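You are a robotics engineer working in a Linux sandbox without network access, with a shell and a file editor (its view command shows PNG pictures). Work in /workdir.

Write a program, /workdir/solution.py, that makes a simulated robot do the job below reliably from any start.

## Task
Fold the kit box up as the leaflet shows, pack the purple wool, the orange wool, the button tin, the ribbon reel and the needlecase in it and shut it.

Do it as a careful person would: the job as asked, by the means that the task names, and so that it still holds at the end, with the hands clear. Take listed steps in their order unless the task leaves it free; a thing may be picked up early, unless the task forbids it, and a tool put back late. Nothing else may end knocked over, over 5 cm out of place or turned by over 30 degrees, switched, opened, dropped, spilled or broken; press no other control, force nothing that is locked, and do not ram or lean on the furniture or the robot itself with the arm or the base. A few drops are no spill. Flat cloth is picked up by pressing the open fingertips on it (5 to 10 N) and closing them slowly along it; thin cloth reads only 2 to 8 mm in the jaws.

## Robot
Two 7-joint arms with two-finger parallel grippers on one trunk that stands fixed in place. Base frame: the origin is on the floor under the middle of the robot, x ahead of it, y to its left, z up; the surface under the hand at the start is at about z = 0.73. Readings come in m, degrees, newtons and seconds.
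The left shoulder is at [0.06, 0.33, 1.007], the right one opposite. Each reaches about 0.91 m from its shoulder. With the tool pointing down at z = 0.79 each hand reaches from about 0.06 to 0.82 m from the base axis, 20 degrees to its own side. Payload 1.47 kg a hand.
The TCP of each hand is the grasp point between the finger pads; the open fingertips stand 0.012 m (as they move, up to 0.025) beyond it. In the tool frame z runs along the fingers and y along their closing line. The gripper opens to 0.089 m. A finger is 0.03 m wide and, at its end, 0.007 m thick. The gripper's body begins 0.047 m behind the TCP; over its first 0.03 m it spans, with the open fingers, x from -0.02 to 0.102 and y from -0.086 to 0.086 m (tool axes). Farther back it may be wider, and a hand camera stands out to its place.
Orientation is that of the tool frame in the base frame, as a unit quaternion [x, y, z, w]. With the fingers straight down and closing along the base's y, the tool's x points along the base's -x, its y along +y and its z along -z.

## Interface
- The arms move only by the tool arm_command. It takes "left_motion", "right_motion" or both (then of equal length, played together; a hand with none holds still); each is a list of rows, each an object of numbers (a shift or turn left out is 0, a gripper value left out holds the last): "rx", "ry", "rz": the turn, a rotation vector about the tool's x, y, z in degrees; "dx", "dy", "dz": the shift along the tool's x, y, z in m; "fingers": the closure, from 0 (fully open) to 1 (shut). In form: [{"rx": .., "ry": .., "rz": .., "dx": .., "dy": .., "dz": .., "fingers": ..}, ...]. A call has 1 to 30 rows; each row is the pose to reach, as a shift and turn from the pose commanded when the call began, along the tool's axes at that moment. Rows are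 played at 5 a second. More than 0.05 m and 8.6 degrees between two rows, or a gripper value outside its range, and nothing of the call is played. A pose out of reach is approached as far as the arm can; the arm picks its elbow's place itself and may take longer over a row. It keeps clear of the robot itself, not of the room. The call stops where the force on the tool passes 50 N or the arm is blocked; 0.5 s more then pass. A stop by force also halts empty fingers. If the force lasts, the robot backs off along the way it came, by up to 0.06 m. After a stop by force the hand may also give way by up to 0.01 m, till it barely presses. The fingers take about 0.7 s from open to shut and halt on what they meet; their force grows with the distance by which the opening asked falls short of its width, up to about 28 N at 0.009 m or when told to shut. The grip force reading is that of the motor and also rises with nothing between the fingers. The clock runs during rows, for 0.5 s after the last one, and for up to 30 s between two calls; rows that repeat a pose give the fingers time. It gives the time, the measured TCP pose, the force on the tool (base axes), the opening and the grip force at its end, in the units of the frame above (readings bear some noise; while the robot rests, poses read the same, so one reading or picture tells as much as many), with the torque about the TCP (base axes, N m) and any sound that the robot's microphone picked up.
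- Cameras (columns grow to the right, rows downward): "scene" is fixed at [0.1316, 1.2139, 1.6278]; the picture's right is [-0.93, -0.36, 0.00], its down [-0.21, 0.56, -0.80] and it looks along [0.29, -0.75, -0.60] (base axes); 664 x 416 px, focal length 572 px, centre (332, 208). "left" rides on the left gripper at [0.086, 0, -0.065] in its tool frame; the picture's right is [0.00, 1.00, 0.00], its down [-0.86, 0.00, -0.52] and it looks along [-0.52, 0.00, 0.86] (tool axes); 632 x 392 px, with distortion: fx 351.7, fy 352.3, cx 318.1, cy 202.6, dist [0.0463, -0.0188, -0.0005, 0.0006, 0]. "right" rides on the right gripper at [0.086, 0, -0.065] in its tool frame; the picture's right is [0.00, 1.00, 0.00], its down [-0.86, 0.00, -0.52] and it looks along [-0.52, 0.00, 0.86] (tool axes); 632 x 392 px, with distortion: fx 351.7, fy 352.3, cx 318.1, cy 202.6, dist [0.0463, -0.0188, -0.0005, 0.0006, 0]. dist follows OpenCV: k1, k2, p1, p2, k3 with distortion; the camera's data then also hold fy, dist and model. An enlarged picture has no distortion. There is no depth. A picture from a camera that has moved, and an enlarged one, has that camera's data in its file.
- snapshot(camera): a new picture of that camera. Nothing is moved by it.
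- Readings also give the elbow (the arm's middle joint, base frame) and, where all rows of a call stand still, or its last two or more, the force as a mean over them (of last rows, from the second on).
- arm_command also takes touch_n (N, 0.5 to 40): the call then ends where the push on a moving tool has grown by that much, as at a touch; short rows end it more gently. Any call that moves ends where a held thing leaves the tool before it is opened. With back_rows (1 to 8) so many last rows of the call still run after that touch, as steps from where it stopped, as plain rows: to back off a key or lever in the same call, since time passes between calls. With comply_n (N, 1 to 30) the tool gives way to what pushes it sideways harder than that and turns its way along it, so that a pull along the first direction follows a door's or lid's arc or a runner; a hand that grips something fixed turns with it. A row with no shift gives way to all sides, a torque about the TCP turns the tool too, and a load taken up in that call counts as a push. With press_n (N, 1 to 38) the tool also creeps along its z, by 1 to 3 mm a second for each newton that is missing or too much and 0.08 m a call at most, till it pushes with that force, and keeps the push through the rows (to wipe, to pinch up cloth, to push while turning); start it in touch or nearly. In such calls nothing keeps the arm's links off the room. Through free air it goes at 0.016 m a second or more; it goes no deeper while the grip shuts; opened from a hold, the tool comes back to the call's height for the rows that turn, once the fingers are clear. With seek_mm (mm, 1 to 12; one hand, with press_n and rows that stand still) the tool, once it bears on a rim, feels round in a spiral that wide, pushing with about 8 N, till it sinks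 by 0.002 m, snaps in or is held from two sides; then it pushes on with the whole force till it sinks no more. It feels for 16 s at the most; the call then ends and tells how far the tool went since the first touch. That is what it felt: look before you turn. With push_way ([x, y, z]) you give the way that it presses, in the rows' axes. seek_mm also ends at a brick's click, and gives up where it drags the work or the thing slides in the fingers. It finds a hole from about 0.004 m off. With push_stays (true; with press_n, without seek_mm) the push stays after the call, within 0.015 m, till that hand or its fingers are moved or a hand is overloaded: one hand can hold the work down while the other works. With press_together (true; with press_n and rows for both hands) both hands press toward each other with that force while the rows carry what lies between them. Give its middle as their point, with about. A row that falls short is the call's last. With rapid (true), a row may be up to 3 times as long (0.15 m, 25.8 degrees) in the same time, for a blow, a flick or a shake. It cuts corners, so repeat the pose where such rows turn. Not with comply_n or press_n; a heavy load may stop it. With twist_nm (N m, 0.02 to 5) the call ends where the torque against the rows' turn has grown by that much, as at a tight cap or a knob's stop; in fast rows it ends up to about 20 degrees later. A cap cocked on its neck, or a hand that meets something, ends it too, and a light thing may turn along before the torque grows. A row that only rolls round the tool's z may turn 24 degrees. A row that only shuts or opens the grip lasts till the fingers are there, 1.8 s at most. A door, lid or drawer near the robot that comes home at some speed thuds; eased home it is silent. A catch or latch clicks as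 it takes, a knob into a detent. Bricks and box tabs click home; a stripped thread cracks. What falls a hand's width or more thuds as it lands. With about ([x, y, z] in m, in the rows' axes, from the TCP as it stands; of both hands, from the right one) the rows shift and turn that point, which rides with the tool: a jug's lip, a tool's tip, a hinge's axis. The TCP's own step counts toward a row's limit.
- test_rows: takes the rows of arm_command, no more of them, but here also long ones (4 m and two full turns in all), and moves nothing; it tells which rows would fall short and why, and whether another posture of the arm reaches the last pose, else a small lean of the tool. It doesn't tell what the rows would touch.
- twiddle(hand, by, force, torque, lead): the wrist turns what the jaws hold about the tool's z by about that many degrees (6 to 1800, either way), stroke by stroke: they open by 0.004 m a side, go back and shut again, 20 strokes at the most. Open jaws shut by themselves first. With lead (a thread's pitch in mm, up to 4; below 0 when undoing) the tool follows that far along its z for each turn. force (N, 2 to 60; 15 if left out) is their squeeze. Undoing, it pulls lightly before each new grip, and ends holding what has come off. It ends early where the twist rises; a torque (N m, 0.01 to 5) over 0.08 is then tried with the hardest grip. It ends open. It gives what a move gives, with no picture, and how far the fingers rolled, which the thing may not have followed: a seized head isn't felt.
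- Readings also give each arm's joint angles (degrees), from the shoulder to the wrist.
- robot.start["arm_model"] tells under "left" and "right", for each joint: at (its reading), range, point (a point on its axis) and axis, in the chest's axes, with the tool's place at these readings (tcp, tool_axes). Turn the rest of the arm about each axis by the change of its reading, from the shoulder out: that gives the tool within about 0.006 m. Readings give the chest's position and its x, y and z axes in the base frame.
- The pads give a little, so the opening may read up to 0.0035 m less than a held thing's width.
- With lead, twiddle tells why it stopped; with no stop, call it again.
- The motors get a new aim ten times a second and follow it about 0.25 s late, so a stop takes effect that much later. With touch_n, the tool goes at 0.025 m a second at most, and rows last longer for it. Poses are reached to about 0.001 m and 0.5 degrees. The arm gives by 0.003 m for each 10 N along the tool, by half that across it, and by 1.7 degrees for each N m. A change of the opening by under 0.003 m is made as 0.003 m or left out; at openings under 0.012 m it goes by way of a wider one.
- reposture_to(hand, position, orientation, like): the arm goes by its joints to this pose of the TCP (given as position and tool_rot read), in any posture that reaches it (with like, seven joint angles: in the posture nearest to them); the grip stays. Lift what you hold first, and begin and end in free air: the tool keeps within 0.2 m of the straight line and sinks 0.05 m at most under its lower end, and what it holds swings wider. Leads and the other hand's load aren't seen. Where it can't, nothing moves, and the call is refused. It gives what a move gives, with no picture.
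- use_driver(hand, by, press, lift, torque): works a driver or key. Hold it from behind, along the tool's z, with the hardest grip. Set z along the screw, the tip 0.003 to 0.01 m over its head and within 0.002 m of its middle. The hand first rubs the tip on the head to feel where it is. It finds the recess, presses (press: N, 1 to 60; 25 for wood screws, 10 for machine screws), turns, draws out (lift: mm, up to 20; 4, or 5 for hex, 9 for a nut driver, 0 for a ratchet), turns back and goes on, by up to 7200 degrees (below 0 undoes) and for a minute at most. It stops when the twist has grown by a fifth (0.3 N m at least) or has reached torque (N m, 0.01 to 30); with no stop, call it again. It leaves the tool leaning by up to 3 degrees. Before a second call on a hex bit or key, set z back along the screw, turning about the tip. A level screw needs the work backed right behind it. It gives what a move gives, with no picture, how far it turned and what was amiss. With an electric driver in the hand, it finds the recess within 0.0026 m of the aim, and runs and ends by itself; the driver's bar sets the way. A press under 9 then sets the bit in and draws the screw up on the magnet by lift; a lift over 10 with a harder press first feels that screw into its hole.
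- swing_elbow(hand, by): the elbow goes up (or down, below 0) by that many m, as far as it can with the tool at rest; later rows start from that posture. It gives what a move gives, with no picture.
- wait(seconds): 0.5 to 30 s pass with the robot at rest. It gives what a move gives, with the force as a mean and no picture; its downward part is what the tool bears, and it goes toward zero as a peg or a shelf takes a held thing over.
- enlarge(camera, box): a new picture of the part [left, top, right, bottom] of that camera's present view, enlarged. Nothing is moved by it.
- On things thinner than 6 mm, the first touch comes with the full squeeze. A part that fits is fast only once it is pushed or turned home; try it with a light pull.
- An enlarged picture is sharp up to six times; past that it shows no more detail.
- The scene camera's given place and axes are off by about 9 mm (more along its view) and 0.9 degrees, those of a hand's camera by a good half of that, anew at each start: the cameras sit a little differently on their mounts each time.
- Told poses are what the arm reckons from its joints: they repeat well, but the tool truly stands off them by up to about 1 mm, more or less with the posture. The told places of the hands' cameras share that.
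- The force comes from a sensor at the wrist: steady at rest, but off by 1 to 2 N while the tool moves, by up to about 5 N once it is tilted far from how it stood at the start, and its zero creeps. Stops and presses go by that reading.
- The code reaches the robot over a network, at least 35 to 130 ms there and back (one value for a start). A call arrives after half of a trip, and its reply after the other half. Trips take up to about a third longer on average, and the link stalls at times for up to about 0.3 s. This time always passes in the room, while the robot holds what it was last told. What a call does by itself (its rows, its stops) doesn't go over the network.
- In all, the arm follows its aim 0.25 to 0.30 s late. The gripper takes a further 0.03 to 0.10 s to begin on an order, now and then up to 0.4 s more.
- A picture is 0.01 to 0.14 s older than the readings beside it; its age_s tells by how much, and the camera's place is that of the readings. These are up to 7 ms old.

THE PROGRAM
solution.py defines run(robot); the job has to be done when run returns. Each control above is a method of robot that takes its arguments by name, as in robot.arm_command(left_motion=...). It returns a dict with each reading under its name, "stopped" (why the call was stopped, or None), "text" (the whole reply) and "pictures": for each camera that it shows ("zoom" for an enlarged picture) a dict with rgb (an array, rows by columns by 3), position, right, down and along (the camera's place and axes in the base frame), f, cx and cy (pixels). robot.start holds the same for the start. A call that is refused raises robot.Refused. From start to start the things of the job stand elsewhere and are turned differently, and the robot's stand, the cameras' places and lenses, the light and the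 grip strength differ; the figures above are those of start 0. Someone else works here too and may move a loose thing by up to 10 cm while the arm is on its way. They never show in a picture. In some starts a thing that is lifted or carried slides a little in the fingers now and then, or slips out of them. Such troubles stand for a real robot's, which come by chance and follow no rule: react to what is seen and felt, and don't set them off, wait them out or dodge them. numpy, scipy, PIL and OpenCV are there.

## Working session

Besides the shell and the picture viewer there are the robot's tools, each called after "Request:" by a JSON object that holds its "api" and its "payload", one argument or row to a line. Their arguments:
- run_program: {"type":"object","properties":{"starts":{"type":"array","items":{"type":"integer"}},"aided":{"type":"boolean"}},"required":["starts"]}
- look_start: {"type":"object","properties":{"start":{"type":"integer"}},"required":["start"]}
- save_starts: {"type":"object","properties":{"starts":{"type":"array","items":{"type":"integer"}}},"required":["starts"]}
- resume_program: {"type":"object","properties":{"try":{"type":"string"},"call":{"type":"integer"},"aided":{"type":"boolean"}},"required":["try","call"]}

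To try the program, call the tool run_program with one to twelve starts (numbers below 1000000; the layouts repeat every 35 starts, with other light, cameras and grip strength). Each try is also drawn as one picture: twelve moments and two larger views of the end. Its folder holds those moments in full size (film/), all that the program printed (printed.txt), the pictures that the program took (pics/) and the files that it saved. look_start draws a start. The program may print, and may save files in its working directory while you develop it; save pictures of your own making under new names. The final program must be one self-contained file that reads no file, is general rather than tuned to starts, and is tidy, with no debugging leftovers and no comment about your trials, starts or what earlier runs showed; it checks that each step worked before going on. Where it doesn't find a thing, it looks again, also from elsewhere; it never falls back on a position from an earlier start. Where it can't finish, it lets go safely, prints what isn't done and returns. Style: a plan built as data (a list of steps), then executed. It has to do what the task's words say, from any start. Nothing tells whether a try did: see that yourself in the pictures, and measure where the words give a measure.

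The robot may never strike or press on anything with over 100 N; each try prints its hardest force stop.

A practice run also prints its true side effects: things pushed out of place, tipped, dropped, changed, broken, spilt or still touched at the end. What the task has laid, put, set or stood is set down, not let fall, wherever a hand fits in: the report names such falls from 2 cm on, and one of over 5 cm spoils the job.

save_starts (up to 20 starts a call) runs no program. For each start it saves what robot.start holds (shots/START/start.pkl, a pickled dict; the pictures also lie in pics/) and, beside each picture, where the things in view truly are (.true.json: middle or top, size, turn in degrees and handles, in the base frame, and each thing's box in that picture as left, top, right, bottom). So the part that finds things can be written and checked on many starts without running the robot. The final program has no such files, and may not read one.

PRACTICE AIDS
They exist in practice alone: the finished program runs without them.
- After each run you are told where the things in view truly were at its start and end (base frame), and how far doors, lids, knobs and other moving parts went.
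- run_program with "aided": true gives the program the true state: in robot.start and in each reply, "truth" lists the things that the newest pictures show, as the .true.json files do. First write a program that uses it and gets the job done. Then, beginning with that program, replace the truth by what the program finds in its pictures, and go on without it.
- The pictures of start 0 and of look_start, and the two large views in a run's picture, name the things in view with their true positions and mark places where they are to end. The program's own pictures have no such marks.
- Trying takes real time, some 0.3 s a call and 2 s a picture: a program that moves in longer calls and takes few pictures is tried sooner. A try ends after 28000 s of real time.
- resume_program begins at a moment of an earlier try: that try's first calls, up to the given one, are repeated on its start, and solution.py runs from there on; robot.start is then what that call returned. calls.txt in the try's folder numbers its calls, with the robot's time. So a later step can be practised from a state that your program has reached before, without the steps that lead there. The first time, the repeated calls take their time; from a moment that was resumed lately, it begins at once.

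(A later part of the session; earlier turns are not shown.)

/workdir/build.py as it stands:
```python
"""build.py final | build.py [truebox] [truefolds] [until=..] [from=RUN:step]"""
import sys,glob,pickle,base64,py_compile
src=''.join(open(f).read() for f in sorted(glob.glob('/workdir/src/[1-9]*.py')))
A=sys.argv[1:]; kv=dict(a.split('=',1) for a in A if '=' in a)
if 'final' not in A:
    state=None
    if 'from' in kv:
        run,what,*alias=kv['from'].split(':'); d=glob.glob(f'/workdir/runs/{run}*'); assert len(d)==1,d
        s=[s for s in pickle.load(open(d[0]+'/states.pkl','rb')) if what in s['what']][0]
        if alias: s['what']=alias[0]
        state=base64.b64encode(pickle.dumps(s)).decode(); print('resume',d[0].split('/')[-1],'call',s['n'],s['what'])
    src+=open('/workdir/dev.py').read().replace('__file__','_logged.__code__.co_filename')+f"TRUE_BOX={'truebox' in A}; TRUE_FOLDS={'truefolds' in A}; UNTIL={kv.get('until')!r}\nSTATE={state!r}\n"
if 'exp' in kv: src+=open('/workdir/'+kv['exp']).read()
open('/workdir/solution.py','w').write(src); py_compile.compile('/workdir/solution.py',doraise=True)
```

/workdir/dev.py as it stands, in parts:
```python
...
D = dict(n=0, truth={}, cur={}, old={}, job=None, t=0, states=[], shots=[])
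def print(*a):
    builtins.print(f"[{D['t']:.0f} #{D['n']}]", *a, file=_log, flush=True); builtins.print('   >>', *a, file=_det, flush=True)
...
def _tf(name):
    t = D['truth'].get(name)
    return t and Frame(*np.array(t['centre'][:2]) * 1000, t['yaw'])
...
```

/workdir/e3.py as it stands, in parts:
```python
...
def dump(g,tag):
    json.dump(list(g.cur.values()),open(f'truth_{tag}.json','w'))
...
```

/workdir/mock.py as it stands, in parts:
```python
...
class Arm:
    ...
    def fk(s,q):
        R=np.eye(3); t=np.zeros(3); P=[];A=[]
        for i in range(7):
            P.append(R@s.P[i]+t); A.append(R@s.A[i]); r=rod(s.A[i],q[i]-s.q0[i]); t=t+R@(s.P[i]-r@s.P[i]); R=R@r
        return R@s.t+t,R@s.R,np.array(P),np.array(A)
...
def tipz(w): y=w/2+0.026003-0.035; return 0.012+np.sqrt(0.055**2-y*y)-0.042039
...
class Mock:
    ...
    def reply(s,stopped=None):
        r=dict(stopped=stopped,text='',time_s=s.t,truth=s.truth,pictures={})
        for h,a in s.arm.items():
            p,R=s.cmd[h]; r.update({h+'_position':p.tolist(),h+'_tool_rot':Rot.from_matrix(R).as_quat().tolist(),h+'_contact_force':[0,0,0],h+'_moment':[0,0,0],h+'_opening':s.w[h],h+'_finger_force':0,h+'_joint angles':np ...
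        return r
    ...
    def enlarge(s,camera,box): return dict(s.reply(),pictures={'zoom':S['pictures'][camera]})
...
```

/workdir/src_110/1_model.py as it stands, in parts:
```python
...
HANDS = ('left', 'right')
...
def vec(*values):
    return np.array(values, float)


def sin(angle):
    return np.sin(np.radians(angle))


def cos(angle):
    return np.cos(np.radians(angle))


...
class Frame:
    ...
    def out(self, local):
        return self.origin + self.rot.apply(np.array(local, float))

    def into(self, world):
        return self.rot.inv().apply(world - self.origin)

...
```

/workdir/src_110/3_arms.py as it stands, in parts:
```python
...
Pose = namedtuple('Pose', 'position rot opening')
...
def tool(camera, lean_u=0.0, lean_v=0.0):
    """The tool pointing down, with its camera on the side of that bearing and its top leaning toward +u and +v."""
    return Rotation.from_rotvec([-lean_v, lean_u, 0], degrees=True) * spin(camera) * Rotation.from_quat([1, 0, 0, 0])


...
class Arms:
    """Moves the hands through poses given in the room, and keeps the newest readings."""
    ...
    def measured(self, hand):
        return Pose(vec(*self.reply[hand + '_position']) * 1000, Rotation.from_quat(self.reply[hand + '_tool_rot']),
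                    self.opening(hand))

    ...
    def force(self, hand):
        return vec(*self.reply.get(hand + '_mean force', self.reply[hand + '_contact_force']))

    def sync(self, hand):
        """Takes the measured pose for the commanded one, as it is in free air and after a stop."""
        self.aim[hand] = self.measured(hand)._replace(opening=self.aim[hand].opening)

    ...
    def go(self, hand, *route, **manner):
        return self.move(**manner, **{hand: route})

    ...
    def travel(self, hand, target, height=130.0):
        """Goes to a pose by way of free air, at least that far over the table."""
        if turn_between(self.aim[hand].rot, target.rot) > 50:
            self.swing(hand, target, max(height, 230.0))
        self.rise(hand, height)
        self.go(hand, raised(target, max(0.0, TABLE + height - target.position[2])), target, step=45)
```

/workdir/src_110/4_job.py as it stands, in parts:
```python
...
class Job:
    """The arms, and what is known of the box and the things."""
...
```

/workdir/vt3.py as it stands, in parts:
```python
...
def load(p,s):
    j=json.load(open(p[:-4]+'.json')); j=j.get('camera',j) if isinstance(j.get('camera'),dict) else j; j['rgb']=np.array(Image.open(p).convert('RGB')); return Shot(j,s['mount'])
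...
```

```bash
cd /workdir && cat runs/112*/log.txt; ls runs/112*/ runs/112*/film
```

```text
[185 #0] left [32.1 -1.  35.6] [[-0.01, 1.0, -0.01], [1.0, 0.01, 0.03], [0.03, -0.01, -1.0]] [-102.3, -43.5, 119.2, 120.9, 54.6, 47.3, 71.7] [0.1511, 0.1238, 1.2019] [15.9 -0.8 19.2]
[185 #0] right [ -0.2 -52.3  30.7] [[0.0, -0.86, -0.51], [-1.0, 0.01, -0.02], [0.02, 0.51, -0.86]] [78.3, 46.3, -42.7, 105.7, 87.0, 45.1, 73.0] [0.1431, -0.1039, 1.181] [-5.8 -2.7 34.8]
[185 #0] stopped in row 8 (left hand): the arm was blocked (hand on the other arm); the commanded pose is now the measured one {('side', 1): 144}
[185 #0] end s+=144 fro=0 top=0 e+-=-24 inn=0 e++=-24 bac=0 e--=0 s-=0
runs/112_start11233/:
calls.txt
detail.txt
film
film.png
log.txt
pics
printed.txt
solution.py
z.png

runs/112_start11233/film:
00_0s.png
01_10s.png
02_29s.png
03_42s.png
04_63s.png
05_74s.png
06_94s.png
07_109s.png
08_131s.png
09_146s.png
10_175s.png
11_186s.png
```

View /workdir/runs/112_start11233/z.png

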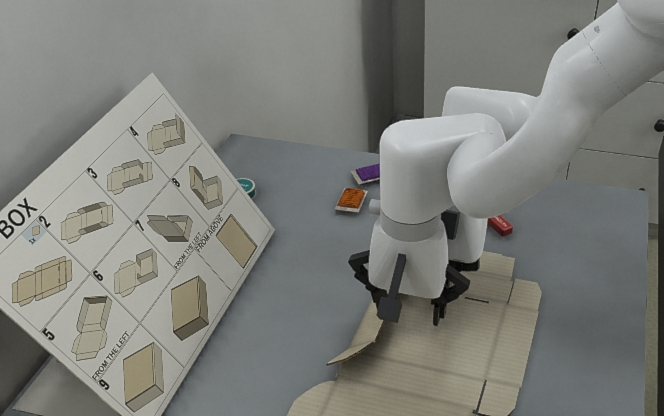

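```bash
cd /workdir && cat runs/089_start6879/printed.txt; cat > x3.py <<'E'

def _run(robot):
    from PIL import Image
    job = Job(robot); arms = job.arms; G = _tf('kit box'); S = robot.start
    arms.sync('left')
    P = lambda u, v, z, w=80: Pose(G.out((u, v, z)), G.rot * tool(90), w)
    arms.go('left', P(50, 0, 60), P(60, 0, 110), P(-20, 10, 110), step=10)
    for u, z in ((-32, 36), (-20, 25), (0, 25), (20, 80), (32, 80)):
        arms.go('left', P(u, 10, 90), P(u, 10, z), step=10, dwell=1)
        try: t = arms.go('left', P(u, -40, z), step=2, touch=2)
        except Trouble as e: t = e
        print(u, z, t, arms.reply['stopped'], G.into(arms.measured('left').position).round(1), G.rot.inv().apply(arms.force('left')).round(1), G.rot.inv().apply(arms.force('right')).round(1), arms.reply['left_joint angles'], arms.reply['left_elbow'])
        if u == -32: Image.fromarray(robot.enlarge(camera='scene', box=[250, 40, 450, 260])['pictures']['zoom']['rgb']).save('z.png')
        arms.go('left', P(u, 10, z), P(u, 10, 90), step=10)
E
python3 build.py exp=x3.py
```

```text
raise the right side: stopped in row 3 (right hand): the force on the tool passed its limit at 50 N (the readings are from after the stop) (hand on the other arm); the commanded pose is now the measured one
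fold the left wing: the crease stands at 0 degrees
pack the ribbon reel: the ribbon reel found no rest
pack the ribbon reel: the ribbon reel found no rest
pack the ribbon reel: the ribbon reel found no rest
The box is folded, packed and shut.
```

Request:
{"api": "resume_program", "payload": {
  "try": "111_start11233",
  "call": 107,
  "aided": true
}}

```text
start 11233: the program ran to its end; ended at 227 s after 17 calls; force stops 0; side effects: kit box is still touched; picture: runs/113_start11233/film.png
truly, at the start (base frame, m): kit box middle [0.571, 0.225, 0.731], turned 9.0 degrees; purple wool middle [0.679, -0.169, 0.739], turned 37.0 degrees; kit box inside top [0.571, 0.226, 0.733], turned 9.0 degrees; orange wool middle [0.647, -0.02, 0.739], turned -81.0 degrees; button tin middle [0.6, -0.177, 0.739], turned -7.0 degrees; ribbon reel middle [0.886, -0.066, 0.738], turned 176.0 degrees; needlecase middle [0.448, 0.019, 0.738], turned 146.0 degrees; kit box left side middle [0.451, 0.205, 0.731], turned to 0.0 degrees (shut 90.0, open 0.0); kit box left front ear middle [0.468, 0.104, 0.731], turned to -0.0 degrees (shut 90.0, open 0.0); kit box left back ear middle [0.435, 0.304, 0.731], turned to 0.0 degrees (shut 90.0, open 0.0); kit box front wall middle [0.588, 0.125, 0.731], turned to -0.0 degrees (shut 90.0, open 0.0); kit box back wall middle [0.554, 0.324, 0.731], turned to -0.0 degrees (shut 90.0, open 0.0); kit box wall top middle [0.592, 0.097, 0.731], turned to -0.0 degrees (shut 90.0, open 0.0); kit box left lid wing middle [0.429, 0.404, 0.731], turned to 0.0 degrees (shut 90.0, open 0.0); kit box inner wall middle [0.597, 0.07, 0.731], turned to -0.0 degrees (shut 90.0, open 0.0); kit box lid middle [0.538, 0.419,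 0.731], turned to 0.0 degrees (shut 90.0, open 0.0)
truly, at the end (base frame, m): kit box middle [0.492, 0.166, 0.731], turned -2.0 degrees; purple wool middle [0.679, -0.169, 0.739], turned 37.0 degrees; kit box inside top [0.492, 0.168, 0.733], turned -2.0 degrees; orange wool middle [0.689, -0.085, 0.739], turned -88.0 degrees; button tin middle [0.6, -0.177, 0.739], turned -7.0 degrees; ribbon reel middle [0.886, -0.066, 0.738], turned 176.0 degrees; needlecase middle [0.443, -0.094, 0.738], turned 135.0 degrees; kit box front wall middle [0.488, 0.065, 0.732], turned to 0.1 degrees (shut 90.0, open 0.0); kit box wall top middle [0.487, 0.037, 0.732], turned to 0.0 degrees (shut 90.0, open 0.0); kit box right side middle [0.594, 0.162, 0.756], turned to 78.0 degrees (shut 90.0, open 0.0); kit box inner wall middle [0.486, 0.01, 0.732], turned to 0.0 degrees (shut 90.0, open 0.0); kit box right front ear middle [0.595, 0.06, 0.754], turned to -11.7 degrees (shut 90.0, open 0.0); kit box back wall middle [0.496, 0.267, 0.731], turned to 0.0 degrees (shut 90.0, open 0.0); kit box right back ear middle [0.603, 0.262, 0.754], turned to -11.7 degrees (shut 90.0, open 0.0); kit box left front ear middle [0.367, 0.069, 0.732], turned to 0.1 degrees (shut 90.0, open 0.0); kit box left side middle [0.371, 0.171, 0.732], turned to 0.0 degrees (shut 90.0, open 0.0)
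truly, parts that move: kit box left side turns from 90 (shut) to 0 (open) degrees: 0 at the start, 0 to 0 on the way, 0 at the end; kit box left front ear turns from 90 (shut) to 0 (open) degrees: -0 at the start, -0 to 0.1 on the way, 0.1 at the end; kit box left back ear turns from 90 (shut) to 0 (open) degrees: 0 at the start, 0 to 0 on the way, 0 at the end; kit box front wall turns from 90 (shut) to 0 (open) degrees: -0 at the start, -0 to 0.1 on the way, 0.1 at the end; kit box back wall turns from 90 (shut) to 0 (open) degrees: -0 at the start, -0 to 0.1 on the way, 0 at the end; kit box wall top turns from 90 (shut) to 0 (open) degrees: -0 at the start, -0 to -0 on the way, 0 at the end; kit box left lid wing turns from 90 (shut) to 0 (open) degrees: 0 at the start, 0 to 0 on the way, 0 at the end; kit box inner wall turns from 90 (shut) to 0 (open) degrees: -0 at the start, -0 to -0 on the way, 0 at the end
```

```bash
cd /workdir && cat runs/113*/log.txt
```

```text
[196 #3] -32 36 True stopped in row 14 (left hand): the force on the tool changed by as much as was asked (hand on the other arm); the commanded pose now lies on the row's line, as far along as the tool got [-34.9 -13.   33.3] [ 0.5  0.9 -0.2] [-2.1 -1.3 34.7] [-90.1, -37.4, 115.1, 132.2, 52.6, 43.8, 75.1] [0.108, 0.135, 1.2259]
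[203 #6] -20 25 True stopped in row 4 (left hand): the force on the tool changed by as much as was asked (hand on the other arm); the commanded pose now lies on the row's line, as far along as the tool got [-19.2   6.8  25. ] [-0.3  0.8 -0.6] [-1.8 -1.2 34. ] [-100.2, -34.1, 122.4, 131.3, 49.0, 39.7, 73.6] [0.1368, 0.1532, 1.2339]
[209 #9] 0 25 True stopped in row 3 (left hand): the force on the tool changed by as much as was asked (hand on the other arm); the commanded pose now lies on the row's line, as far along as the tool got [-1.3  8.  25. ] [ 0.3  0.4 -0.1] [-2.2 -1.4 34.6] [-106.3, -33.6, 127.2, 128.2, 44.5, 38.8, 76.7] [0.1529, 0.1608, 1.233]
[218 #12] 20 80 True stopped in row 22 (left hand): the force on the tool changed by as much as was asked; the commanded pose now lies on the row's line, as far along as the tool got [ 20.3 -28.5  80. ] [-0.4  0.6  0.9] [-1.7 -1.1 34.1] [-100.7, -32.5, 120.7, 120.9, 38.3, 47.9, 84.6] [0.1378, 0.162, 1.2399]
[225 #15] 32 80 True stopped in row 21 (left hand): the force on the tool changed by as much as was asked (hand on the other arm); the commanded pose now lies on the row's line, as far along as the tool got [ 31.6 -29.   79.5] [-0.6  0.8  1.4] [-1.2 -0.5 33.5] [-102.9, -34.4, 121.5, 118.2, 39.2, 49.5, 83.6] [0.1459, 0.157, 1.233]
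[227 #16] end s+=78 fro=0 top=0 e+-=-12 inn=0 e++=-12 bac=0 e--=0 s-=0 e-+=0
```

```bash
cd /workdir && cat mock2.py; grep -n "BASE_BY_RIGHT =" src_089/4_job.py; ls runs/111_start11233/film; python3 - <<'E'
import pickle
s=pickle.load(open('shots/'+sorted(__import__('os').listdir('shots'))[0]+'/start.pkl','rb'))
print(s['arm_model']['left'] if 'arm_model' in s else s.keys())
E
```

```text
"""kinematic dry run of src/*: mock2.py start [step substring ...]; FW=x,y,yaw BW=x,y,yaw override the work places"""
import sys,os,glob,inspect,numpy as np
import mock as M
from lay import truth as truth0
def build(start,fw=None,bw=None):
    src=''.join(open(f).read() for f in sorted(glob.glob('/workdir/src/[1-5]*.py')))
    import re
    if fw: src=re.sub(r'WORK = Frame\(.*\)',f'WORK = Frame({fw})',src)
    if bw: src=re.sub(r'BACK_WORK = Frame\(.*\)',f'BACK_WORK = Frame({bw})',src)
    G={}; exec(compile(src,'sol','exec'),G); Frame=G['Frame']; T=truth0(start)
    fr=lambda t: Frame(*np.array(t['centre'][:2])*1000,t['yaw'])
    W={'box':fr(T['kit box']),**{n:fr(T[n]) for n in G['THINGS']}}; edge=min(W[n].origin[1] for n in G['THINGS'])-90
    callers=lambda: [f.function for f in inspect.stack(0)[1:8]]
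    A=G['Arms']; A.look=lambda s,h: None; A.force=lambda s,h: np.array([0,0,50.])
    def opening(s,h):
        c=callers()
        return 9.6 if c[1]=='take_hold' else 3 if c[1] in('raise_back','stand_lid_up') else s.reply[h+'_opening']*1000+(10 if c[1]=='check_grip' else 0)
    A.opening=opening
    go=A.go
    def go2(s,h,*r,**k):
        x=go(s,h,*r,**k); return True if callers()[1] in('set_down','lift_edge') else x
    A.go=go2; A.clicks=property(lambda s:2,lambda s,v:None)
    G['warmth_at']=lambda *a:0
    G['recognise']=lambda job,shot: True
    G['likeliest_fold']=lambda shot,box,folds,name: folds[name]
    def fit(shots,frame,folds,*a,**k):
        if 'square_blank' in callers() and J[0].box is G['WORK']: W['box']=G['WORK']
        return W['box'],folds,1000,1000
    G['fit']=fit; G['search']=lambda *a: None
    def find_thing(shot,name,middle,half,floor=0):
        return None if floor else J[0].things.get(name,W[name])
    G['find_thing']=find_thing; G['packed']=lambda job,name,shot: np.linalg.norm(job.things[name].origin-job.box.origin)<90
    G['bare_table']=lambda shot,spots,r: (spots[:,1]>edge+r)&(spots[:,0]>190+r)&np.all([np.linalg.norm(spots-J[0].things.get(n,W[n]).origin,axis=1)>r+25 for n in G['THINGS']],0)
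    m=M.Mock([]); J=[G['Job'](m)]
    return G,m,J[0],W
def dry(start,only=(),fw=None,bw=None,rep=None):
    G,m,job,W=build(start,fw,bw)
    for step in G['PLAN']:
        skip=only and not any(o in step.what for o in only)
        if skip:
            m.check=lambda e: None
            if step.action.__name__ in('make_room','pack','calibrate','square_blank'):
                if step.action.__name__=='square_blank': job.box=W['box']=G['WORK']
                if step.action.__name__=='make_room': job.things={n:W[n] for n in G['THINGS']}
                continue
        else: m.__dict__.pop('check',None)
        try:
            G['take_hold'](job,step.hold); step.action(job,*step.arguments)
        except G['Trouble'] as t: print('TROUBLE',step.what,t)
        if not skip: (rep or (lambda m,s,job: m.report(s.what[:22])))(m,step,job)
        if only and not any(o in s.what for s in G['PLAN'][G['PLAN'].index(step)+1:] for o in only): break
    return job
if __name__=='__main__':
    dry(int(sys.argv[1]),sys.argv[2:],os.environ.get('FW'),os.environ.get('BW'))
10:BASE_BY_RIGHT = Hold('right', (0, -50), tool(-90, 0, -25), 35, ((0, 30), 90))
00_0s.png
01_37s.png
02_74s.png
03_99s.png
04_146s.png
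05_207s.png
06_290s.png
07_402s.png
08_561s.png
09_659s.png
10_774s.png
11_870s.png
{'at': [50.89, -35.12, -28.44, 126.64, -15.91, 85.33, -151.63], 'range': [[-175.0, 175.0], [-116.0, 118.0], [-175.0, 175.0], [-3.0, 181.0], [-175.0, 175.0], [-95.0, 178.0], [-175.0, 175.0]], 'point': [[0.06, 0.33, 0.0], [0.06, 0.33, 0.0], [-0.0463, 0.4608, 0.2396], [-0.0031, 0.4473, 0.2662], [0.3128, 0.3011, 0.3123], [0.3128, 0.3011, 0.3123], [0.3796, 0.265, 0.2153]], 'axis': [[0.0, 0.0, -1.0], [0.7759, 0.6308, 0.0], [0.3629, -0.4464, -0.8179], [0.4365, 0.8569, -0.274], [-0.8772, 0.4731, 0.0822], [0.4747, 0.8802, -0.0008], [0.0011, 0.0003, 1.0]], 'slides': [False, False, False, False, False, False, False], 'tcp': [0.3794, 0.2649, 0.0655], 'tool_axes': [[-1.0, -0.0007, 0.0011], [-0.0007, 1.0, -0.0003], [-0.0011, -0.0003, -1.0]]}
```

View /workdir/runs/113_start11233/z.png

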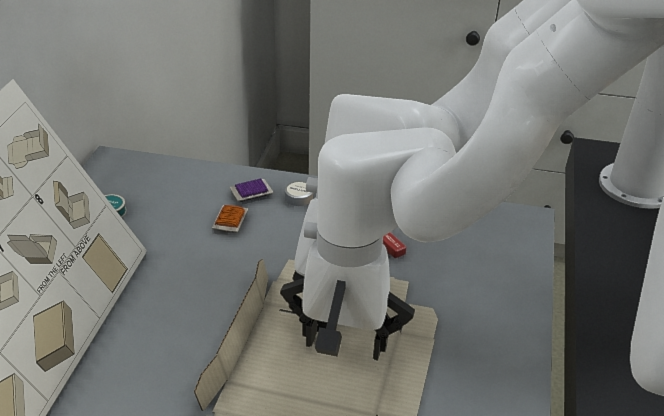

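```bash
cd /workdir && cat mock.py | head -90
```

```text
"""kinematic stand-in for the robot: reach, joint limits, clearance between the arms"""
import pickle,sys,numpy as np,runpy,os
from scipy.spatial.transform import Rotation as Rot
from scipy.spatial import cKDTree
S=pickle.load(open('/workdir/shots/8/start.pkl','rb'))
CH=np.array([0,0,1.007])
def rod(a,t):
    K=np.array([[0,-a[2],a[1]],[a[2],0,-a[0]],[-a[1],a[0],0]]); return np.eye(3)+np.sin(t)*K+(1-np.cos(t))*K@K
class Arm:
    def __init__(s,h):
        m=S['arm_model'][h]; s.q0=np.radians(m['at']); s.lim=np.radians(m['range']); s.P=np.array(m['point'])+CH; s.A=np.array(m['axis']); s.A/=np.linalg.norm(s.A,axis=1)[:,None]
        s.t=np.array(m['tcp'])+CH; s.R=Rot.from_matrix(np.array(m['tool_axes']).T).as_matrix(); s.q=s.q0.copy()
    def fk(s,q):
        R=np.eye(3); t=np.zeros(3); P=[];A=[]
        for i in range(7):
            P.append(R@s.P[i]+t); A.append(R@s.A[i]); r=rod(s.A[i],q[i]-s.q0[i]); t=t+R@(s.P[i]-r@s.P[i]); R=R@r
        return R@s.t+t,R@s.R,np.array(P),np.array(A)
    def ik(s,p,R,q=None,n=40):
        q=(s.q if q is None else q).copy()
        for k in range(n):
            t,M,P,A=s.fk(q); e=np.r_[p-t,0.3*Rot.from_matrix(R@M.T).as_rotvec()]
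            if np.linalg.norm(e)<1e-4 and k>1: break
            J=np.vstack([np.cross(A,t-P).T,0.3*A.T]); Ji=J.T@np.linalg.inv(J@J.T+2e-5*np.eye(6))
            d=Ji@e+(np.eye(7)-Ji@J)@(np.array([0,0,-0.1*q[2],0,-0.03*q[4],0,0]))*(k<3)
            d*=min(1,0.3/np.abs(d).max()); q=np.clip(q+d,s.lim[:,0],s.lim[:,1])
        return q,np.linalg.norm(e)
def tipz(w): y=w/2+0.026003-0.035; return 0.012+np.sqrt(0.055**2-y*y)-0.042039
def box(x0,x1,y0,y1,z0,z1,d=12):
    g=lambda a,b: np.linspace(a,b,max(2,int(abs(b-a)/d)+1))
    return np.stack(np.meshgrid(g(x0,x1),g(y0,y1),g(z0,z1)),-1).reshape(-1,3)/1000
def shape(w):
    t=tipz(w)*1000; w=w*1000; out=[]
    for sg in (1,-1):
        for dz in (0,12,24,36,48): out.append(box(-15,15,sg*w/2,sg*(w/2+7+0.42*dz),t-dz,t-dz))
    k=max(52,w/2+42)
    out+=[box(-20,20,-k,k,-77,-40),box(20,102,-45,45,-95,-47),box(-38,38,-52,52,-160,-77)]
    return np.vstack(out)
class Mock:
    class Refused(Exception): pass
    def __init__(s,truth):
        s.arm={h:Arm(h) for h in('left','right')}; s.cmd={h:a.fk(a.q)[:2] for h,a in s.arm.items()}; s.w={h:0.0885 for h in s.arm}; s.t=0; s.truth=truth; s.n=0
        s.start=dict(s.reply(),pictures=S['pictures'],arm_model=S['arm_model']); s.worst={}
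    def reply(s,stopped=None):
        r=dict(stopped=stopped,text='',time_s=s.t,truth=s.truth,pictures={})
        for h,a in s.arm.items():
            p,R=s.cmd[h]; r.update({h+'_position':p.tolist(),h+'_tool_rot':Rot.from_matrix(R).as_quat().tolist(),h+'_contact_force':[0,0,0],h+'_moment':[0,0,0],h+'_opening':s.w[h],h+'_finger_force':0,h+'_joint angles':np.degrees(a.q).tolist()})
        return r
    def body(s,h):
        a=s.arm[h]; t,M,P,A=a.fk(a.q); pts=shape(s.w[h])@M.T+t; rad=np.zeros(len(pts))
        for u,v,r in ((t-0.18*M[:,2],t-0.26*M[:,2],0.045),(t-0.25*M[:,2],P[5],0.05),(P[5],P[3],0.05),(P[3],P[0],0.06)):
            l=np.linspace(u,v,10); pts=np.vstack([pts,l]); rad=np.r_[rad,[r]*10]
        return pts,rad
    def check(s,err):
        (a,ra),(b,rb)=s.body('left'),s.body('right')
        d=np.linalg.norm(a[:,None]-b[None],axis=2)-ra[:,None]-rb[None]
        w=s.worst; w['gap']=min(w.get('gap',9),d.min())
        for h,pts,rad in (('left',a,ra),('right',b,rb)):
            ar=s.arm[h]; P=ar.fk(ar.q)[2]; m=np.degrees(np.minimum(ar.q-ar.lim[:,0],ar.lim[:,1]-ar.q)); k=h[0]
            w[k+'reach']=max(w.get(k+'reach',0),np.linalg.norm(P[5]-P[0])); w[k+'err']=max(w.get(k+'err',0),err.get(h,0))
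            if m.min()<w.get(k+'lim',(999,))[0]: w[k+'lim']=(m.min(),int(m.argmin())+1)
            w[k+'low']=min(w.get(k+'low',9),(pts[:,2]-rad)[len(pts)-len(shape(0)[150:])-40:].min()-0.73)
    def report(s,tag):
        w=s.worst; s.worst={}
        if not w: return
        o=f"{tag:22s} t={s.t:4.0f} gap {w['gap']*1000:4.0f}"
        for k in 'lr': o+=f" | {k} reach {w[k+'reach']*1000:3.0f} j{w[k+'lim'][1]} {w[k+'lim'][0]:3.0f} low {w[k+'low']*1000:3.0f}"+(f" ERR {w[k+'err']*1000:.0f}" if w[k+'err']>0.001 else '')
        sys.stdout.write(o+'\n')
    def arm_command(s,left_motion=None,right_motion=None,**kw):
        M={h:m for h,m in(('left',left_motion),('right',right_motion)) if m}; c0=dict(s.cmd); n=len(list(M.values())[0]); stop=None; assert n<=30
        for i in range(n):
            err={}
            for h,m in M.items():
                r=m[i]; p0,R0=c0[h]; p=p0+R0@[r.get(k,0) for k in('dx','dy','dz')]; R=R0@Rot.from_rotvec([r.get(k,0) for k in('rx','ry','rz')],degrees=True).as_matrix()
                if 'fingers' in r: s.w[h]=max(0,0.0889*(1-r['fingers'])-0.0004)
                if 'touch_n' in kw:
                    low=(shape(s.w[h])@R.T+p)[:,2].min()
                    if low<0.730: p=p+[0,0,0.730-low]; stop='touch'
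                s.cmd[h]=(p,R); a=s.arm[h]; a.q,err[h]=a.ik(p,R)
            s.t+=0.2
            if i%2 or i==n-1 or stop: s.check(err)
            if stop: break
        s.t+=0.6; return s.reply(stop)
    def reposture_to(s,hand,position,orientation,like=None):
        a=s.arm[hand]; p=np.array(position); R=Rot.from_quat(orientation).as_matrix(); best=None
        for j7 in (-150,-50,50,150):
            q=a.q0.copy(); q[6]=np.radians(j7); q[0]=a.A[0][2]*np.arctan2(p[1]-a.P[0][1],p[0]-a.P[0][0]); q[[2,4]]=0; q,e=a.ik(p,R,q,100)
            c=e*1e3+abs(q[2])+abs(q[4])
            if best is None or c<best[2]: best=(q,e,c)
        a.q=best[0]; s.cmd[hand]=(p,R); s.t+=3; s.check({hand:best[1]}); return s.reply()
    def wait(s,seconds): s.t+=seconds; return s.reply()
```

```bash
cd /workdir && cat > x3.py <<'E'

def _run(robot):
    from PIL import Image
    job = Job(robot); arms = job.arms; C = robot.start['pictures']['scene']
    r, d, a = (np.array(C[k]) for k in ('right', 'down', 'along')); eye = np.array(C['position']) * 1000
    ims = []
    for name, x, w in (('a', -r, 0), ('b', np.cross(r, d) * -1, 0), ('c', np.cross(r, d) * -1, 80)):
        rot = Rotation.from_matrix(np.column_stack([x, np.cross(d, x), d]))
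        T = Pose(vec(430, 480, 950), rot, w)
        arms.travel('left', T); arms.go('left', T, dwell=3)
        c = (T.position - 110 * d - eye); px = (332 + 572 * (c @ r) / (c @ a), 208 + 572 * (c @ d) / (c @ a))
        Z = robot.enlarge(camera='scene', box=[int(px[0] - 130), int(px[1] - 95), int(px[0] + 130), int(px[1] + 95)])['pictures']['zoom']
        e = np.array(Z['position']) * 1000; R, Dn, A = (np.array(Z[k]) for k in ('right', 'down', 'along'))
        gx, gz = np.meshgrid(np.arange(-130, 130, 0.5), np.arange(-290, 40, 0.5))
        P = arms.measured('left').position + gx[..., None] * r + gz[..., None] * d - e
        im = cv2.remap(np.asarray(Z['rgb']), np.float32(Z['cx'] + Z['f'] * (P @ R) / (P @ A)), np.float32(Z['cy'] + Z['f'] * (P @ Dn) / (P @ A)), cv2.INTER_LINEAR)
        im[(gx % 20 == 0) & (gz % 2 == 0)] = (255, 0, 0); im[(gz % 20 == 0) & (gx % 2 == 0)] = (255, 0, 0); im[(gx == 0) | (gz == 0)] = (0, 0, 255)
        ims.append(im)
    Image.fromarray(np.hstack(ims)).save('z.png')
E
python3 build.py exp=x3.py
```

```text
(no output)
```

Request:
{"api": "resume_program", "payload": {
  "try": "111_start11233",
  "call": 2,
  "aided": true
}}

```text
start 11233: the program ran to its end; ended at 5 s after 0 calls; force stops 0; side effects: none; picture: runs/114_start11233/film.png
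truly, at the start (base frame, m): kit box middle [0.571, 0.225, 0.731], turned 9.0 degrees; purple wool middle [0.679, -0.169, 0.739], turned 37.0 degrees; kit box inside top [0.571, 0.226, 0.733], turned 9.0 degrees; orange wool middle [0.647, -0.02, 0.739], turned -81.0 degrees; button tin middle [0.6, -0.177, 0.739], turned -7.0 degrees; ribbon reel middle [0.886, -0.066, 0.738], turned 176.0 degrees; needlecase middle [0.448, 0.019, 0.738], turned 146.0 degrees; kit box left side middle [0.451, 0.205, 0.731], turned to 0.0 degrees (shut 90.0, open 0.0); kit box left front ear middle [0.468, 0.104, 0.731], turned to -0.0 degrees (shut 90.0, open 0.0); kit box left back ear middle [0.435, 0.304, 0.731], turned to 0.0 degrees (shut 90.0, open 0.0); kit box front wall middle [0.588, 0.125, 0.731], turned to -0.0 degrees (shut 90.0, open 0.0); kit box back wall middle [0.554, 0.324, 0.731], turned to -0.0 degrees (shut 90.0, open 0.0); kit box wall top middle [0.592, 0.097, 0.731], turned to -0.0 degrees (shut 90.0, open 0.0); kit box left lid wing middle [0.429, 0.404, 0.731], turned to 0.0 degrees (shut 90.0, open 0.0); kit box inner wall middle [0.597, 0.07, 0.731], turned to -0.0 degrees (shut 90.0, open 0.0); kit box lid middle [0.538, 0.419, 0.731], turned to 0.0 degrees (shut 90.0, open 0.0)
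truly, at the end (base frame, m): kit box middle [0.571, 0.225, 0.731], turned 9.0 degrees; purple wool middle [0.679, -0.169, 0.739], turned 37.0 degrees; kit box inside top [0.571, 0.226, 0.733], turned 9.0 degrees; orange wool middle [0.647, -0.02, 0.739], turned -81.0 degrees; button tin middle [0.6, -0.177, 0.739], turned -7.0 degrees; ribbon reel middle [0.886, -0.066, 0.738], turned 176.0 degrees; needlecase middle [0.448, 0.019, 0.738], turned 146.0 degrees; kit box left side middle [0.451, 0.205, 0.731], turned to 0.0 degrees (shut 90.0, open 0.0); kit box left front ear middle [0.468, 0.104, 0.731], turned to -0.0 degrees (shut 90.0, open 0.0); kit box left back ear middle [0.435, 0.304, 0.731], turned to 0.0 degrees (shut 90.0, open 0.0); kit box front wall middle [0.588, 0.125, 0.731], turned to -0.0 degrees (shut 90.0, open 0.0); kit box back wall middle [0.554, 0.324, 0.731], turned to -0.0 degrees (shut 90.0, open 0.0); kit box wall top middle [0.592, 0.097, 0.731], turned to -0.0 degrees (shut 90.0, open 0.0); kit box left lid wing middle [0.429, 0.404, 0.731], turned to 0.0 degrees (shut 90.0, open 0.0); kit box inner wall middle [0.597, 0.07, 0.731], turned to -0.0 degrees (shut 90.0, open 0.0); kit box lid middle [0.538, 0.419, 0.731], turned to 0.0 degrees (shut 90.0, open 0.0)
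truly, parts that move: kit box left side turns from 90 (shut) to 0 (open) degrees: 0 at the start, 0 to 0 on the way, 0 at the end; kit box left front ear turns from 90 (shut) to 0 (open) degrees: -0 at the start, -0 to -0 on the way, -0 at the end; kit box left back ear turns from 90 (shut) to 0 (open) degrees: 0 at the start, 0 to 0 on the way, 0 at the end; kit box front wall turns from 90 (shut) to 0 (open) degrees: -0 at the start, -0 to -0 on the way, -0 at the end; kit box back wall turns from 90 (shut) to 0 (open) degrees: -0 at the start, -0 to -0 on the way, -0 at the end; kit box wall top turns from 90 (shut) to 0 (open) degrees: -0 at the start, -0 to -0 on the way, -0 at the end; kit box left lid wing turns from 90 (shut) to 0 (open) degrees: 0 at the start, 0 to 0 on the way, 0 at the end; kit box inner wall turns from 90 (shut) to 0 (open) degrees: -0 at the start, -0 to -0 on the way, -0 at the end
```

```bash
cd /workdir && cat runs/114*/log.txt
```

```text
[5 #0] Traceback (most recent call last):
  File "solution.py", line 1453, in run
    try: _run(robot)
         ~~~~^^^^^^^
  File "solution.py", line 1462, in _run
    job = Job(robot); arms = job.arms; C = robot.start['pictures']['scene']
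                                           ~~~~~~~~~~~~~~~~~~~~~~~^^^^^^^^^
KeyError: 'scene'

[5 #0] end s-=0 e--=-0 e-+=0 fro=-0 bac=-0 top=-0 w-=0 inn=-0 lid=0
```

```bash
cd /workdir && sed -i "s/C = robot.start\['pictures'\]\['scene'\]/C = robot.snapshot(camera='scene')['pictures']['scene']/" x3.py && python3 build.py exp=x3.py
```

```text
(no output)
```

Request:
{"api": "resume_program", "payload": {
  "try": "111_start11233",
  "call": 2,
  "aided": true
}}

```text
start 11233: the program ran to its end; ended at 23 s after 13 calls; force stops 0; side effects: none; picture: runs/115_start11233/film.png
truly, at the start (base frame, m): kit box middle [0.571, 0.225, 0.731], turned 9.0 degrees; purple wool middle [0.679, -0.169, 0.739], turned 37.0 degrees; kit box inside top [0.571, 0.226, 0.733], turned 9.0 degrees; orange wool middle [0.647, -0.02, 0.739], turned -81.0 degrees; button tin middle [0.6, -0.177, 0.739], turned -7.0 degrees; ribbon reel middle [0.886, -0.066, 0.738], turned 176.0 degrees; needlecase middle [0.448, 0.019, 0.738], turned 146.0 degrees; kit box left side middle [0.451, 0.205, 0.731], turned to 0.0 degrees (shut 90.0, open 0.0); kit box left front ear middle [0.468, 0.104, 0.731], turned to -0.0 degrees (shut 90.0, open 0.0); kit box left back ear middle [0.435, 0.304, 0.731], turned to 0.0 degrees (shut 90.0, open 0.0); kit box front wall middle [0.588, 0.125, 0.731], turned to -0.0 degrees (shut 90.0, open 0.0); kit box back wall middle [0.554, 0.324, 0.731], turned to -0.0 degrees (shut 90.0, open 0.0); kit box wall top middle [0.592, 0.097, 0.731], turned to -0.0 degrees (shut 90.0, open 0.0); kit box left lid wing middle [0.429, 0.404, 0.731], turned to 0.0 degrees (shut 90.0, open 0.0); kit box inner wall middle [0.597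, 0.07, 0.731], turned to -0.0 degrees (shut 90.0, open 0.0); kit box lid middle [0.538, 0.419, 0.731], turned to 0.0 degrees (shut 90.0, open 0.0)
truly, at the end (base frame, m): kit box middle [0.571, 0.225, 0.731], turned 9.0 degrees; purple wool middle [0.679, -0.169, 0.739], turned 37.0 degrees; kit box inside top [0.571, 0.226, 0.733], turned 9.0 degrees; orange wool middle [0.647, -0.02, 0.739], turned -81.0 degrees; button tin middle [0.6, -0.177, 0.739], turned -7.0 degrees; ribbon reel middle [0.886, -0.066, 0.738], turned 176.0 degrees; needlecase middle [0.448, 0.019, 0.738], turned 146.0 degrees; kit box left lid wing middle [0.429, 0.404, 0.731], turned to 0.0 degrees (shut 90.0, open 0.0); kit box lid flap middle [0.523, 0.509, 0.731], turned to 0.0 degrees (shut 90.0, open 0.0); kit box lid middle [0.538, 0.419, 0.731], turned to 0.0 degrees (shut 90.0, open 0.0); kit box left back ear middle [0.435, 0.304, 0.731], turned to 0.0 degrees (shut 90.0, open 0.0); kit box back wall middle [0.554, 0.324, 0.731], turned to -0.0 degrees (shut 90.0, open 0.0); kit box right lid wing middle [0.647, 0.44, 0.731], turned to 0.0 degrees (shut 90.0, open 0.0); kit box left side middle [0.451, 0.205, 0.731], turned to 0.0 degrees (shut 90.0, open 0.0); kit box right back ear middle [0.674, 0.344, 0.731], turned to 0.0 degrees (shut 90.0, open 0.0); kit box left front ear middle [0.468, 0.104, 0.731], turned to -0.0 degrees (shut 90.0, open 0.0)
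truly, parts that move: kit box left side turns from 90 (shut) to 0 (open) degrees: 0 at the start, 0 to 0 on the way, 0 at the end; kit box left front ear turns from 90 (shut) to 0 (open) degrees: -0 at the start, -0 to -0 on the way, -0 at the end; kit box left back ear turns from 90 (shut) to 0 (open) degrees: 0 at the start, 0 to 0 on the way, 0 at the end; kit box front wall turns from 90 (shut) to 0 (open) degrees: -0 at the start, -0 to -0 on the way, -0 at the end; kit box back wall turns from 90 (shut) to 0 (open) degrees: -0 at the start, -0 to -0 on the way, -0 at the end; kit box wall top turns from 90 (shut) to 0 (open) degrees: -0 at the start, -0 to -0 on the way, -0 at the end; kit box left lid wing turns from 90 (shut) to 0 (open) degrees: 0 at the start, 0 to 0 on the way, 0 at the end; kit box inner wall turns from 90 (shut) to 0 (open) degrees: -0 at the start, -0 to -0 on the way, -0 at the end
```

```bash
cd /workdir && cat runs/115*/log.txt
```

```text
[23 #9] end s-=0 e--=-0 e-+=0 fro=-0 bac=-0 top=-0 w-=0 inn=-0 lid=0 fla=0 w+=0 e++=0
```

View /workdir/runs/115_start11233/z.png

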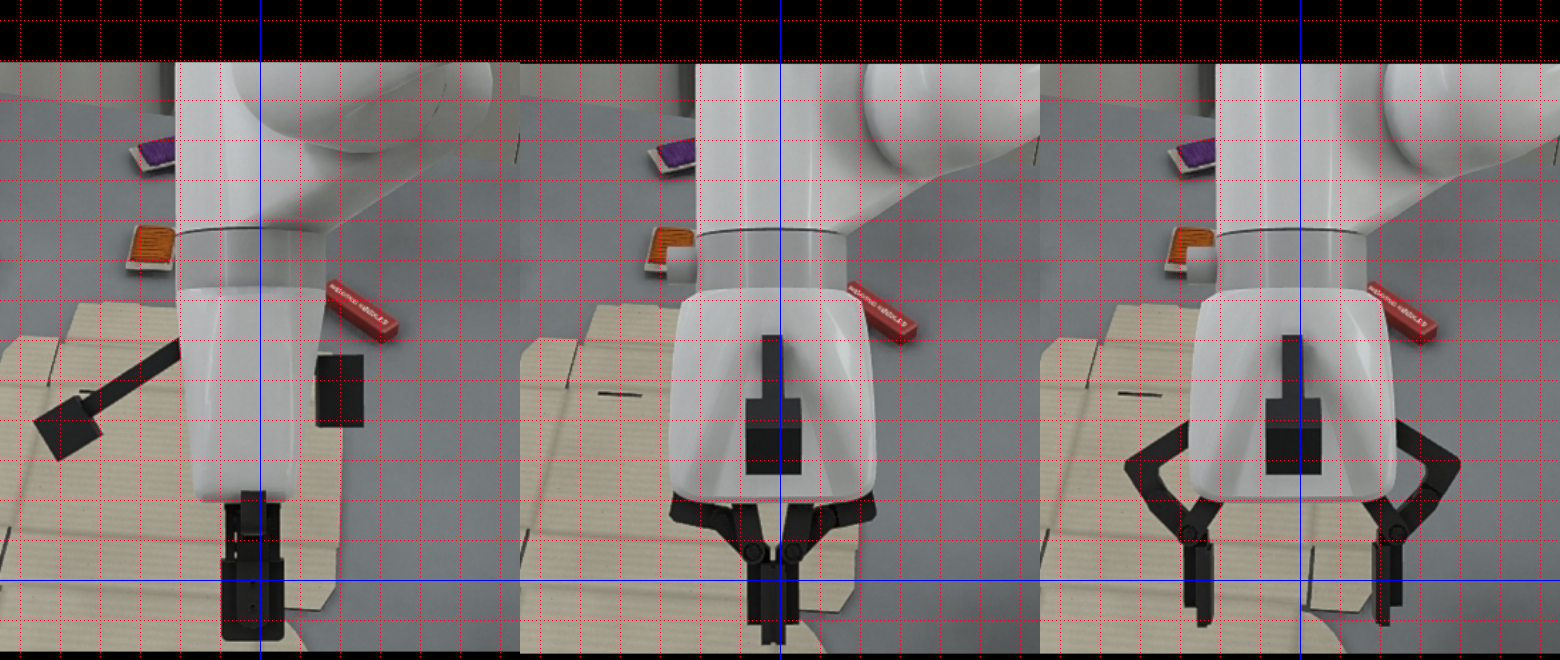

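```bash
cd /workdir && cat >> dev.py <<'E'
_play = Arms.play
def _recorded(self, paths, **o):
    pk = lambda p: (p.position, p.rot.as_quat(), p.opening)
    before = {h: pk(self.measured(h)) for h in HANDS}
    try: return _play(self, paths, **o)
    finally:
        who = [f.function for f in inspect.stack(0)[1:7] if f.function not in ('move', 'go', 'carry_out', '_run', 'run')]
        D.setdefault('paths', []).append(dict(n=D['n'], step=D.get('step'), who=who, before=before, paths={h: [pk(p) for p in v] for h, v in paths.items()}, touch='touch_n' in o,
            after={h: pk(self.measured(h)) for h in HANDS}, q={h: self.reply[h + '_joint angles'] for h in HANDS}))
        pickle.dump(D['paths'], open('paths.pkl', 'wb'))
Arms.play = _recorded
E
cat > gap.py <<'E'
import pickle,sys,glob,numpy as np
from scipy.spatial.transform import Rotation as Rot
from scipy.spatial import cKDTree
from functools import lru_cache
import mock as M
def frustum(a,b,z0,z1,d=4):
    out=[]
    for s in np.linspace(0,1,int(abs(z1-z0)/d)+2):
        x0,x1,y0,y1=np.array(a)*(1-s)+np.array(b)*s; z=z0+(z1-z0)*s
        X=np.linspace(x0,x1,int(abs(x1-x0)/d)+2); Y=np.linspace(y0,y1,int(abs(y1-y0)/d)+2)
        out+=[(x,y,z) for x in X for y in Y if s in(0,1) or x in(X[0],X[-1]) or y in(Y[0],Y[-1])]
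    return np.array(out)
BODY={'body':frustum((-22,22,-51,51),(-35,35,-46,46),-46,-152),'block':frustum((-56,-32,-17,17),(-56,-32,-17,17),-83,-119),
 'cam':frustum((78,108,-14,14),(78,108,-14,14),-66,-100),'stem':frustum((80,88,-5,5),(35,43,-5,5),-92,-126),
 'neck':np.array([(38*np.cos(a),38*np.sin(a),z) for a in np.linspace(0,6.28,50) for z in range(-152,-290,-5)])}
@lru_cache(None)
def shape(w):
    t=M.tipz(w/1000)*1000; k=52+34*w/85; P=dict(BODY)
    P['finger']=np.vstack([frustum((-15,15,s*w/2,s*(w/2+7)),(-15,15,s*w/2,s*(w/2+14)),t,t-45) for s in(1,-1)])
    P['link']=np.vstack([frustum((-14,14,s*(w/2),s*(w/2+14)),(-7,7,s*(k-14),s*k),t-45,-38-25*w/85) for s in(1,-1)])
    pts=np.vstack(list(P.values())); return pts,np.repeat(list(P),[len(v) for v in P.values()]),cKDTree(pts)
def gap(l,r):
    a,na,_=shape(round(l[2]/5)*5); b,nb,T=shape(round(r[2]/5)*5)
    x=Rot.from_quat(r[1]).inv().apply(Rot.from_quat(l[1]).apply(a)+l[0]-r[0]); d,i=T.query(x,distance_upper_bound=60); k=d.argmin()
    return (d[k],na[k],nb[i[k]]) if np.isfinite(d[k]) else (60,'','')
def links(h,q):
    t,R,P,A=M.Arm(h).fk(np.radians(q)); z=R[:,2]
    segs=((t-0.25*z,P[5],45),(P[5],P[3],50),(P[3],P[0],60))
    return np.vstack([np.linspace(u,v,12)*1000 for u,v,r in segs]),np.repeat([r for u,v,r in segs],12)
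if __name__=='__main__':
  lim=float(sys.argv[2]) if len(sys.argv)>2 else 25
  for d in sorted(glob.glob(f'runs/{sys.argv[1]}*')):
    best={}
    for c in pickle.load(open(d+'/paths.pkl','rb')):
        rows=[c['after']]+([] if c['touch'] else [{**c['before'],**{h:v[i] for h,v in c['paths'].items()}} for i in range(min(map(len,c['paths'].values())))])
        g=min([gap(r['left'],r['right']) for r in rows if np.linalg.norm(r['left'][0]-r['right'][0])<400] or [(60,'','')])
        L={h:links(h,c['q'][h]) for h in('left','right')}; H={h:Rot.from_quat(c['after'][h][1]).apply(shape(40)[0][::5])+c['after'][h][0] for h in L}
        a=[((np.linalg.norm(L['left'][0][:,None]-L['right'][0],axis=2)-L['left'][1][:,None]-L['right'][1]).min(),'arm','arm')]
        a+=[((np.linalg.norm(H[h][:,None]-L[o][0],axis=2)-L[o][1]).min(),h+' hand','arm') for h,o in(('left','right'),('right','left'))]
        for x,kind in((g,0),(min(a),1)):
            k=(c['step'],c['who'][0] if c['who'][0] not in('press','travel') else '<'.join(c['who'][:2]),kind)
            if x[0]<best.get(k,(lim,))[0]: best[k]=(*x,c['n'])
    print(d)
    for k,v in best.items(): print('  %-34s %-22s %4.0f %s/%s #%d'%(*k[:2],*v))
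E
python3 - <<'E'
import sys; sys.argv=['x']
from gap import *
R=(np.array([-0.2,-52.3,30.7]),Rot.from_matrix(np.array([[0.0, -0.86, -0.51], [-1.0, 0.01, -0.02], [0.02, 0.51, -0.86]]).T).as_quat(),0)
q=Rot.from_matrix(np.array([[0,1,0],[1,0,0],[0,0,-1.]]).T).as_quat()
for p in ((-34.9,-13,33.3),(-19.2,6.8,25),(-1.3,8,25),(20.3,-28.5,80),(31.6,-29,79.5),(32.1,-1,35.6)): print(p,[('%.0f %s/%s'%gap((np.array(p)+(0,dv,0),q,80),R)) for dv in (0,5,10,20)])
E
python3 build.py
```

```text
(-34.9, -13, 33.3) ['1 block/block', '1 block/block', '1 block/block', '1 block/block']
(-19.2, 6.8, 25) ['2 block/block', '3 block/block', '7 block/block', '17 block/block']
(-1.3, 8, 25) ['1 block/block', '3 block/block', '8 block/block', '18 block/block']
(20.3, -28.5, 80) ['2 block/block', '1 body/block', '1 block/block', '1 block/block']
(31.6, -29, 79.5) ['0 body/block', '1 body/block', '1 block/block', '1 block/block']
(32.1, -1, 35.6) ['1 block/block', '0 block/block', '2 block/block', '10 block/block']
```

Request:
{"api": "run_program", "payload": {
  "starts": [33],
  "aided": true
}}

```text
start 33: the program ran to its end; ended at 855 s after 464 calls; force stops 0; side effects: none; picture: runs/116_start33/film.png
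truly, at the start (base frame, m): kit box middle [0.571, 0.225, 0.731], turned 9.0 degrees; purple wool middle [0.679, -0.169, 0.739], turned 37.0 degrees; kit box inside top [0.571, 0.226, 0.733], turned 9.0 degrees; orange wool middle [0.647, -0.02, 0.739], turned -81.0 degrees; button tin middle [0.6, -0.177, 0.739], turned -7.0 degrees; ribbon reel middle [0.886, -0.066, 0.738], turned 176.0 degrees; needlecase middle [0.448, 0.019, 0.738], turned 146.0 degrees; kit box left side middle [0.451, 0.205, 0.731], turned to 0.0 degrees (shut 90.0, open 0.0); kit box left front ear middle [0.468, 0.104, 0.731], turned to -0.0 degrees (shut 90.0, open 0.0); kit box left back ear middle [0.435, 0.304, 0.731], turned to 0.0 degrees (shut 90.0, open 0.0); kit box front wall middle [0.588, 0.125, 0.731], turned to -0.0 degrees (shut 90.0, open 0.0); kit box back wall middle [0.554, 0.324, 0.731], turned to -0.0 degrees (shut 90.0, open 0.0); kit box wall top middle [0.592, 0.097, 0.731], turned to -0.0 degrees (shut 90.0, open 0.0); kit box left lid wing middle [0.429, 0.404, 0.731], turned to 0.0 degrees (shut 90.0, open 0.0); kit box inner wall middle [0.597, 0.07, 0.731], turned to -0.0 degrees (shut 90.0, open 0.0); kit box lid middle [0.538, 0.419, 0.731], turned to 0.0 degrees (shut 90.0, open 0.0)
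truly, at the end (base frame, m): kit box middle [0.476, 0.165, 0.731], turned -5.0 degrees; kit box inside top [0.476, 0.167, 0.733], turned -5.0 degrees; orange wool middle [0.481, 0.136, 0.742], turned -95.0 degrees; ribbon reel middle [0.436, 0.205, 0.741], turned 62.0 degrees; kit box left back ear middle [0.413, 0.244, 0.756], turned to 89.4 degrees (shut 90.0, open 0.0); kit box back wall middle [0.482, 0.242, 0.756], turned to 87.4 degrees (shut 90.0, open 0.0); kit box left lid wing middle [0.384, 0.177, 0.761], turned to 89.2 degrees (shut 90.0, open 0.0); kit box lid middle [0.476, 0.172, 0.78], turned to 92.8 degrees (shut 90.0, open 0.0); kit box left side middle [0.38, 0.173, 0.756], turned to 90.3 degrees (shut 90.0, open 0.0); kit box right back ear middle [0.551, 0.232, 0.756], turned to 89.5 degrees (shut 90.0, open 0.0); kit box wall top middle [0.469, 0.092, 0.781], turned to 89.6 degrees (shut 90.0, open 0.0); kit box front wall middle [0.469, 0.088, 0.756], turned to 89.4 degrees (shut 90.0, open 0.0); kit box left front ear middle [0.402, 0.098, 0.756], turned to 89.6 degrees (shut 90.0, open 0.0); kit box inner wall middle [0.469, 0.096, 0.756], turned to 89.6 degrees (shut 90.0, open 0.0); kit box lid flap middle [0.47, 0.1, 0.76], turned to 86.8 degrees (shut 90.0, open 0.0); kit box right front ear middle [0.536, 0.086, 0.756], turned to 89.6 degrees (shut 90.0, open 0.0)
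truly, parts that move: kit box left side turns from 90 (shut) to 0 (open) degrees: 0 at the start, 0 to 160.6 on the way, 90.3 at the end; kit box left front ear turns from 90 (shut) to 0 (open) degrees: -0 at the start, -77.4 to 152.3 on the way, 89.6 at the end; kit box left back ear turns from 90 (shut) to 0 (open) degrees: 0 at the start, -77.4 to 152 on the way, 89.4 at the end; kit box front wall turns from 90 (shut) to 0 (open) degrees: -0 at the start, -0 to 90.7 on the way, 89.4 at the end; kit box back wall turns from 90 (shut) to 0 (open) degrees: -0 at the start, -0 to 90.5 on the way, 87.4 at the end; kit box wall top turns from 90 (shut) to 0 (open) degrees: -0 at the start, -0.1 to 98.8 on the way, 89.6 at the end; kit box left lid wing turns from 90 (shut) to 0 (open) degrees: 0 at the start, 0 to 172 on the way, 89.2 at the end; kit box inner wall turns from 90 (shut) to 0 (open) degrees: -0 at the start, -0 to 108.9 on the way, 89.6 at the end
```

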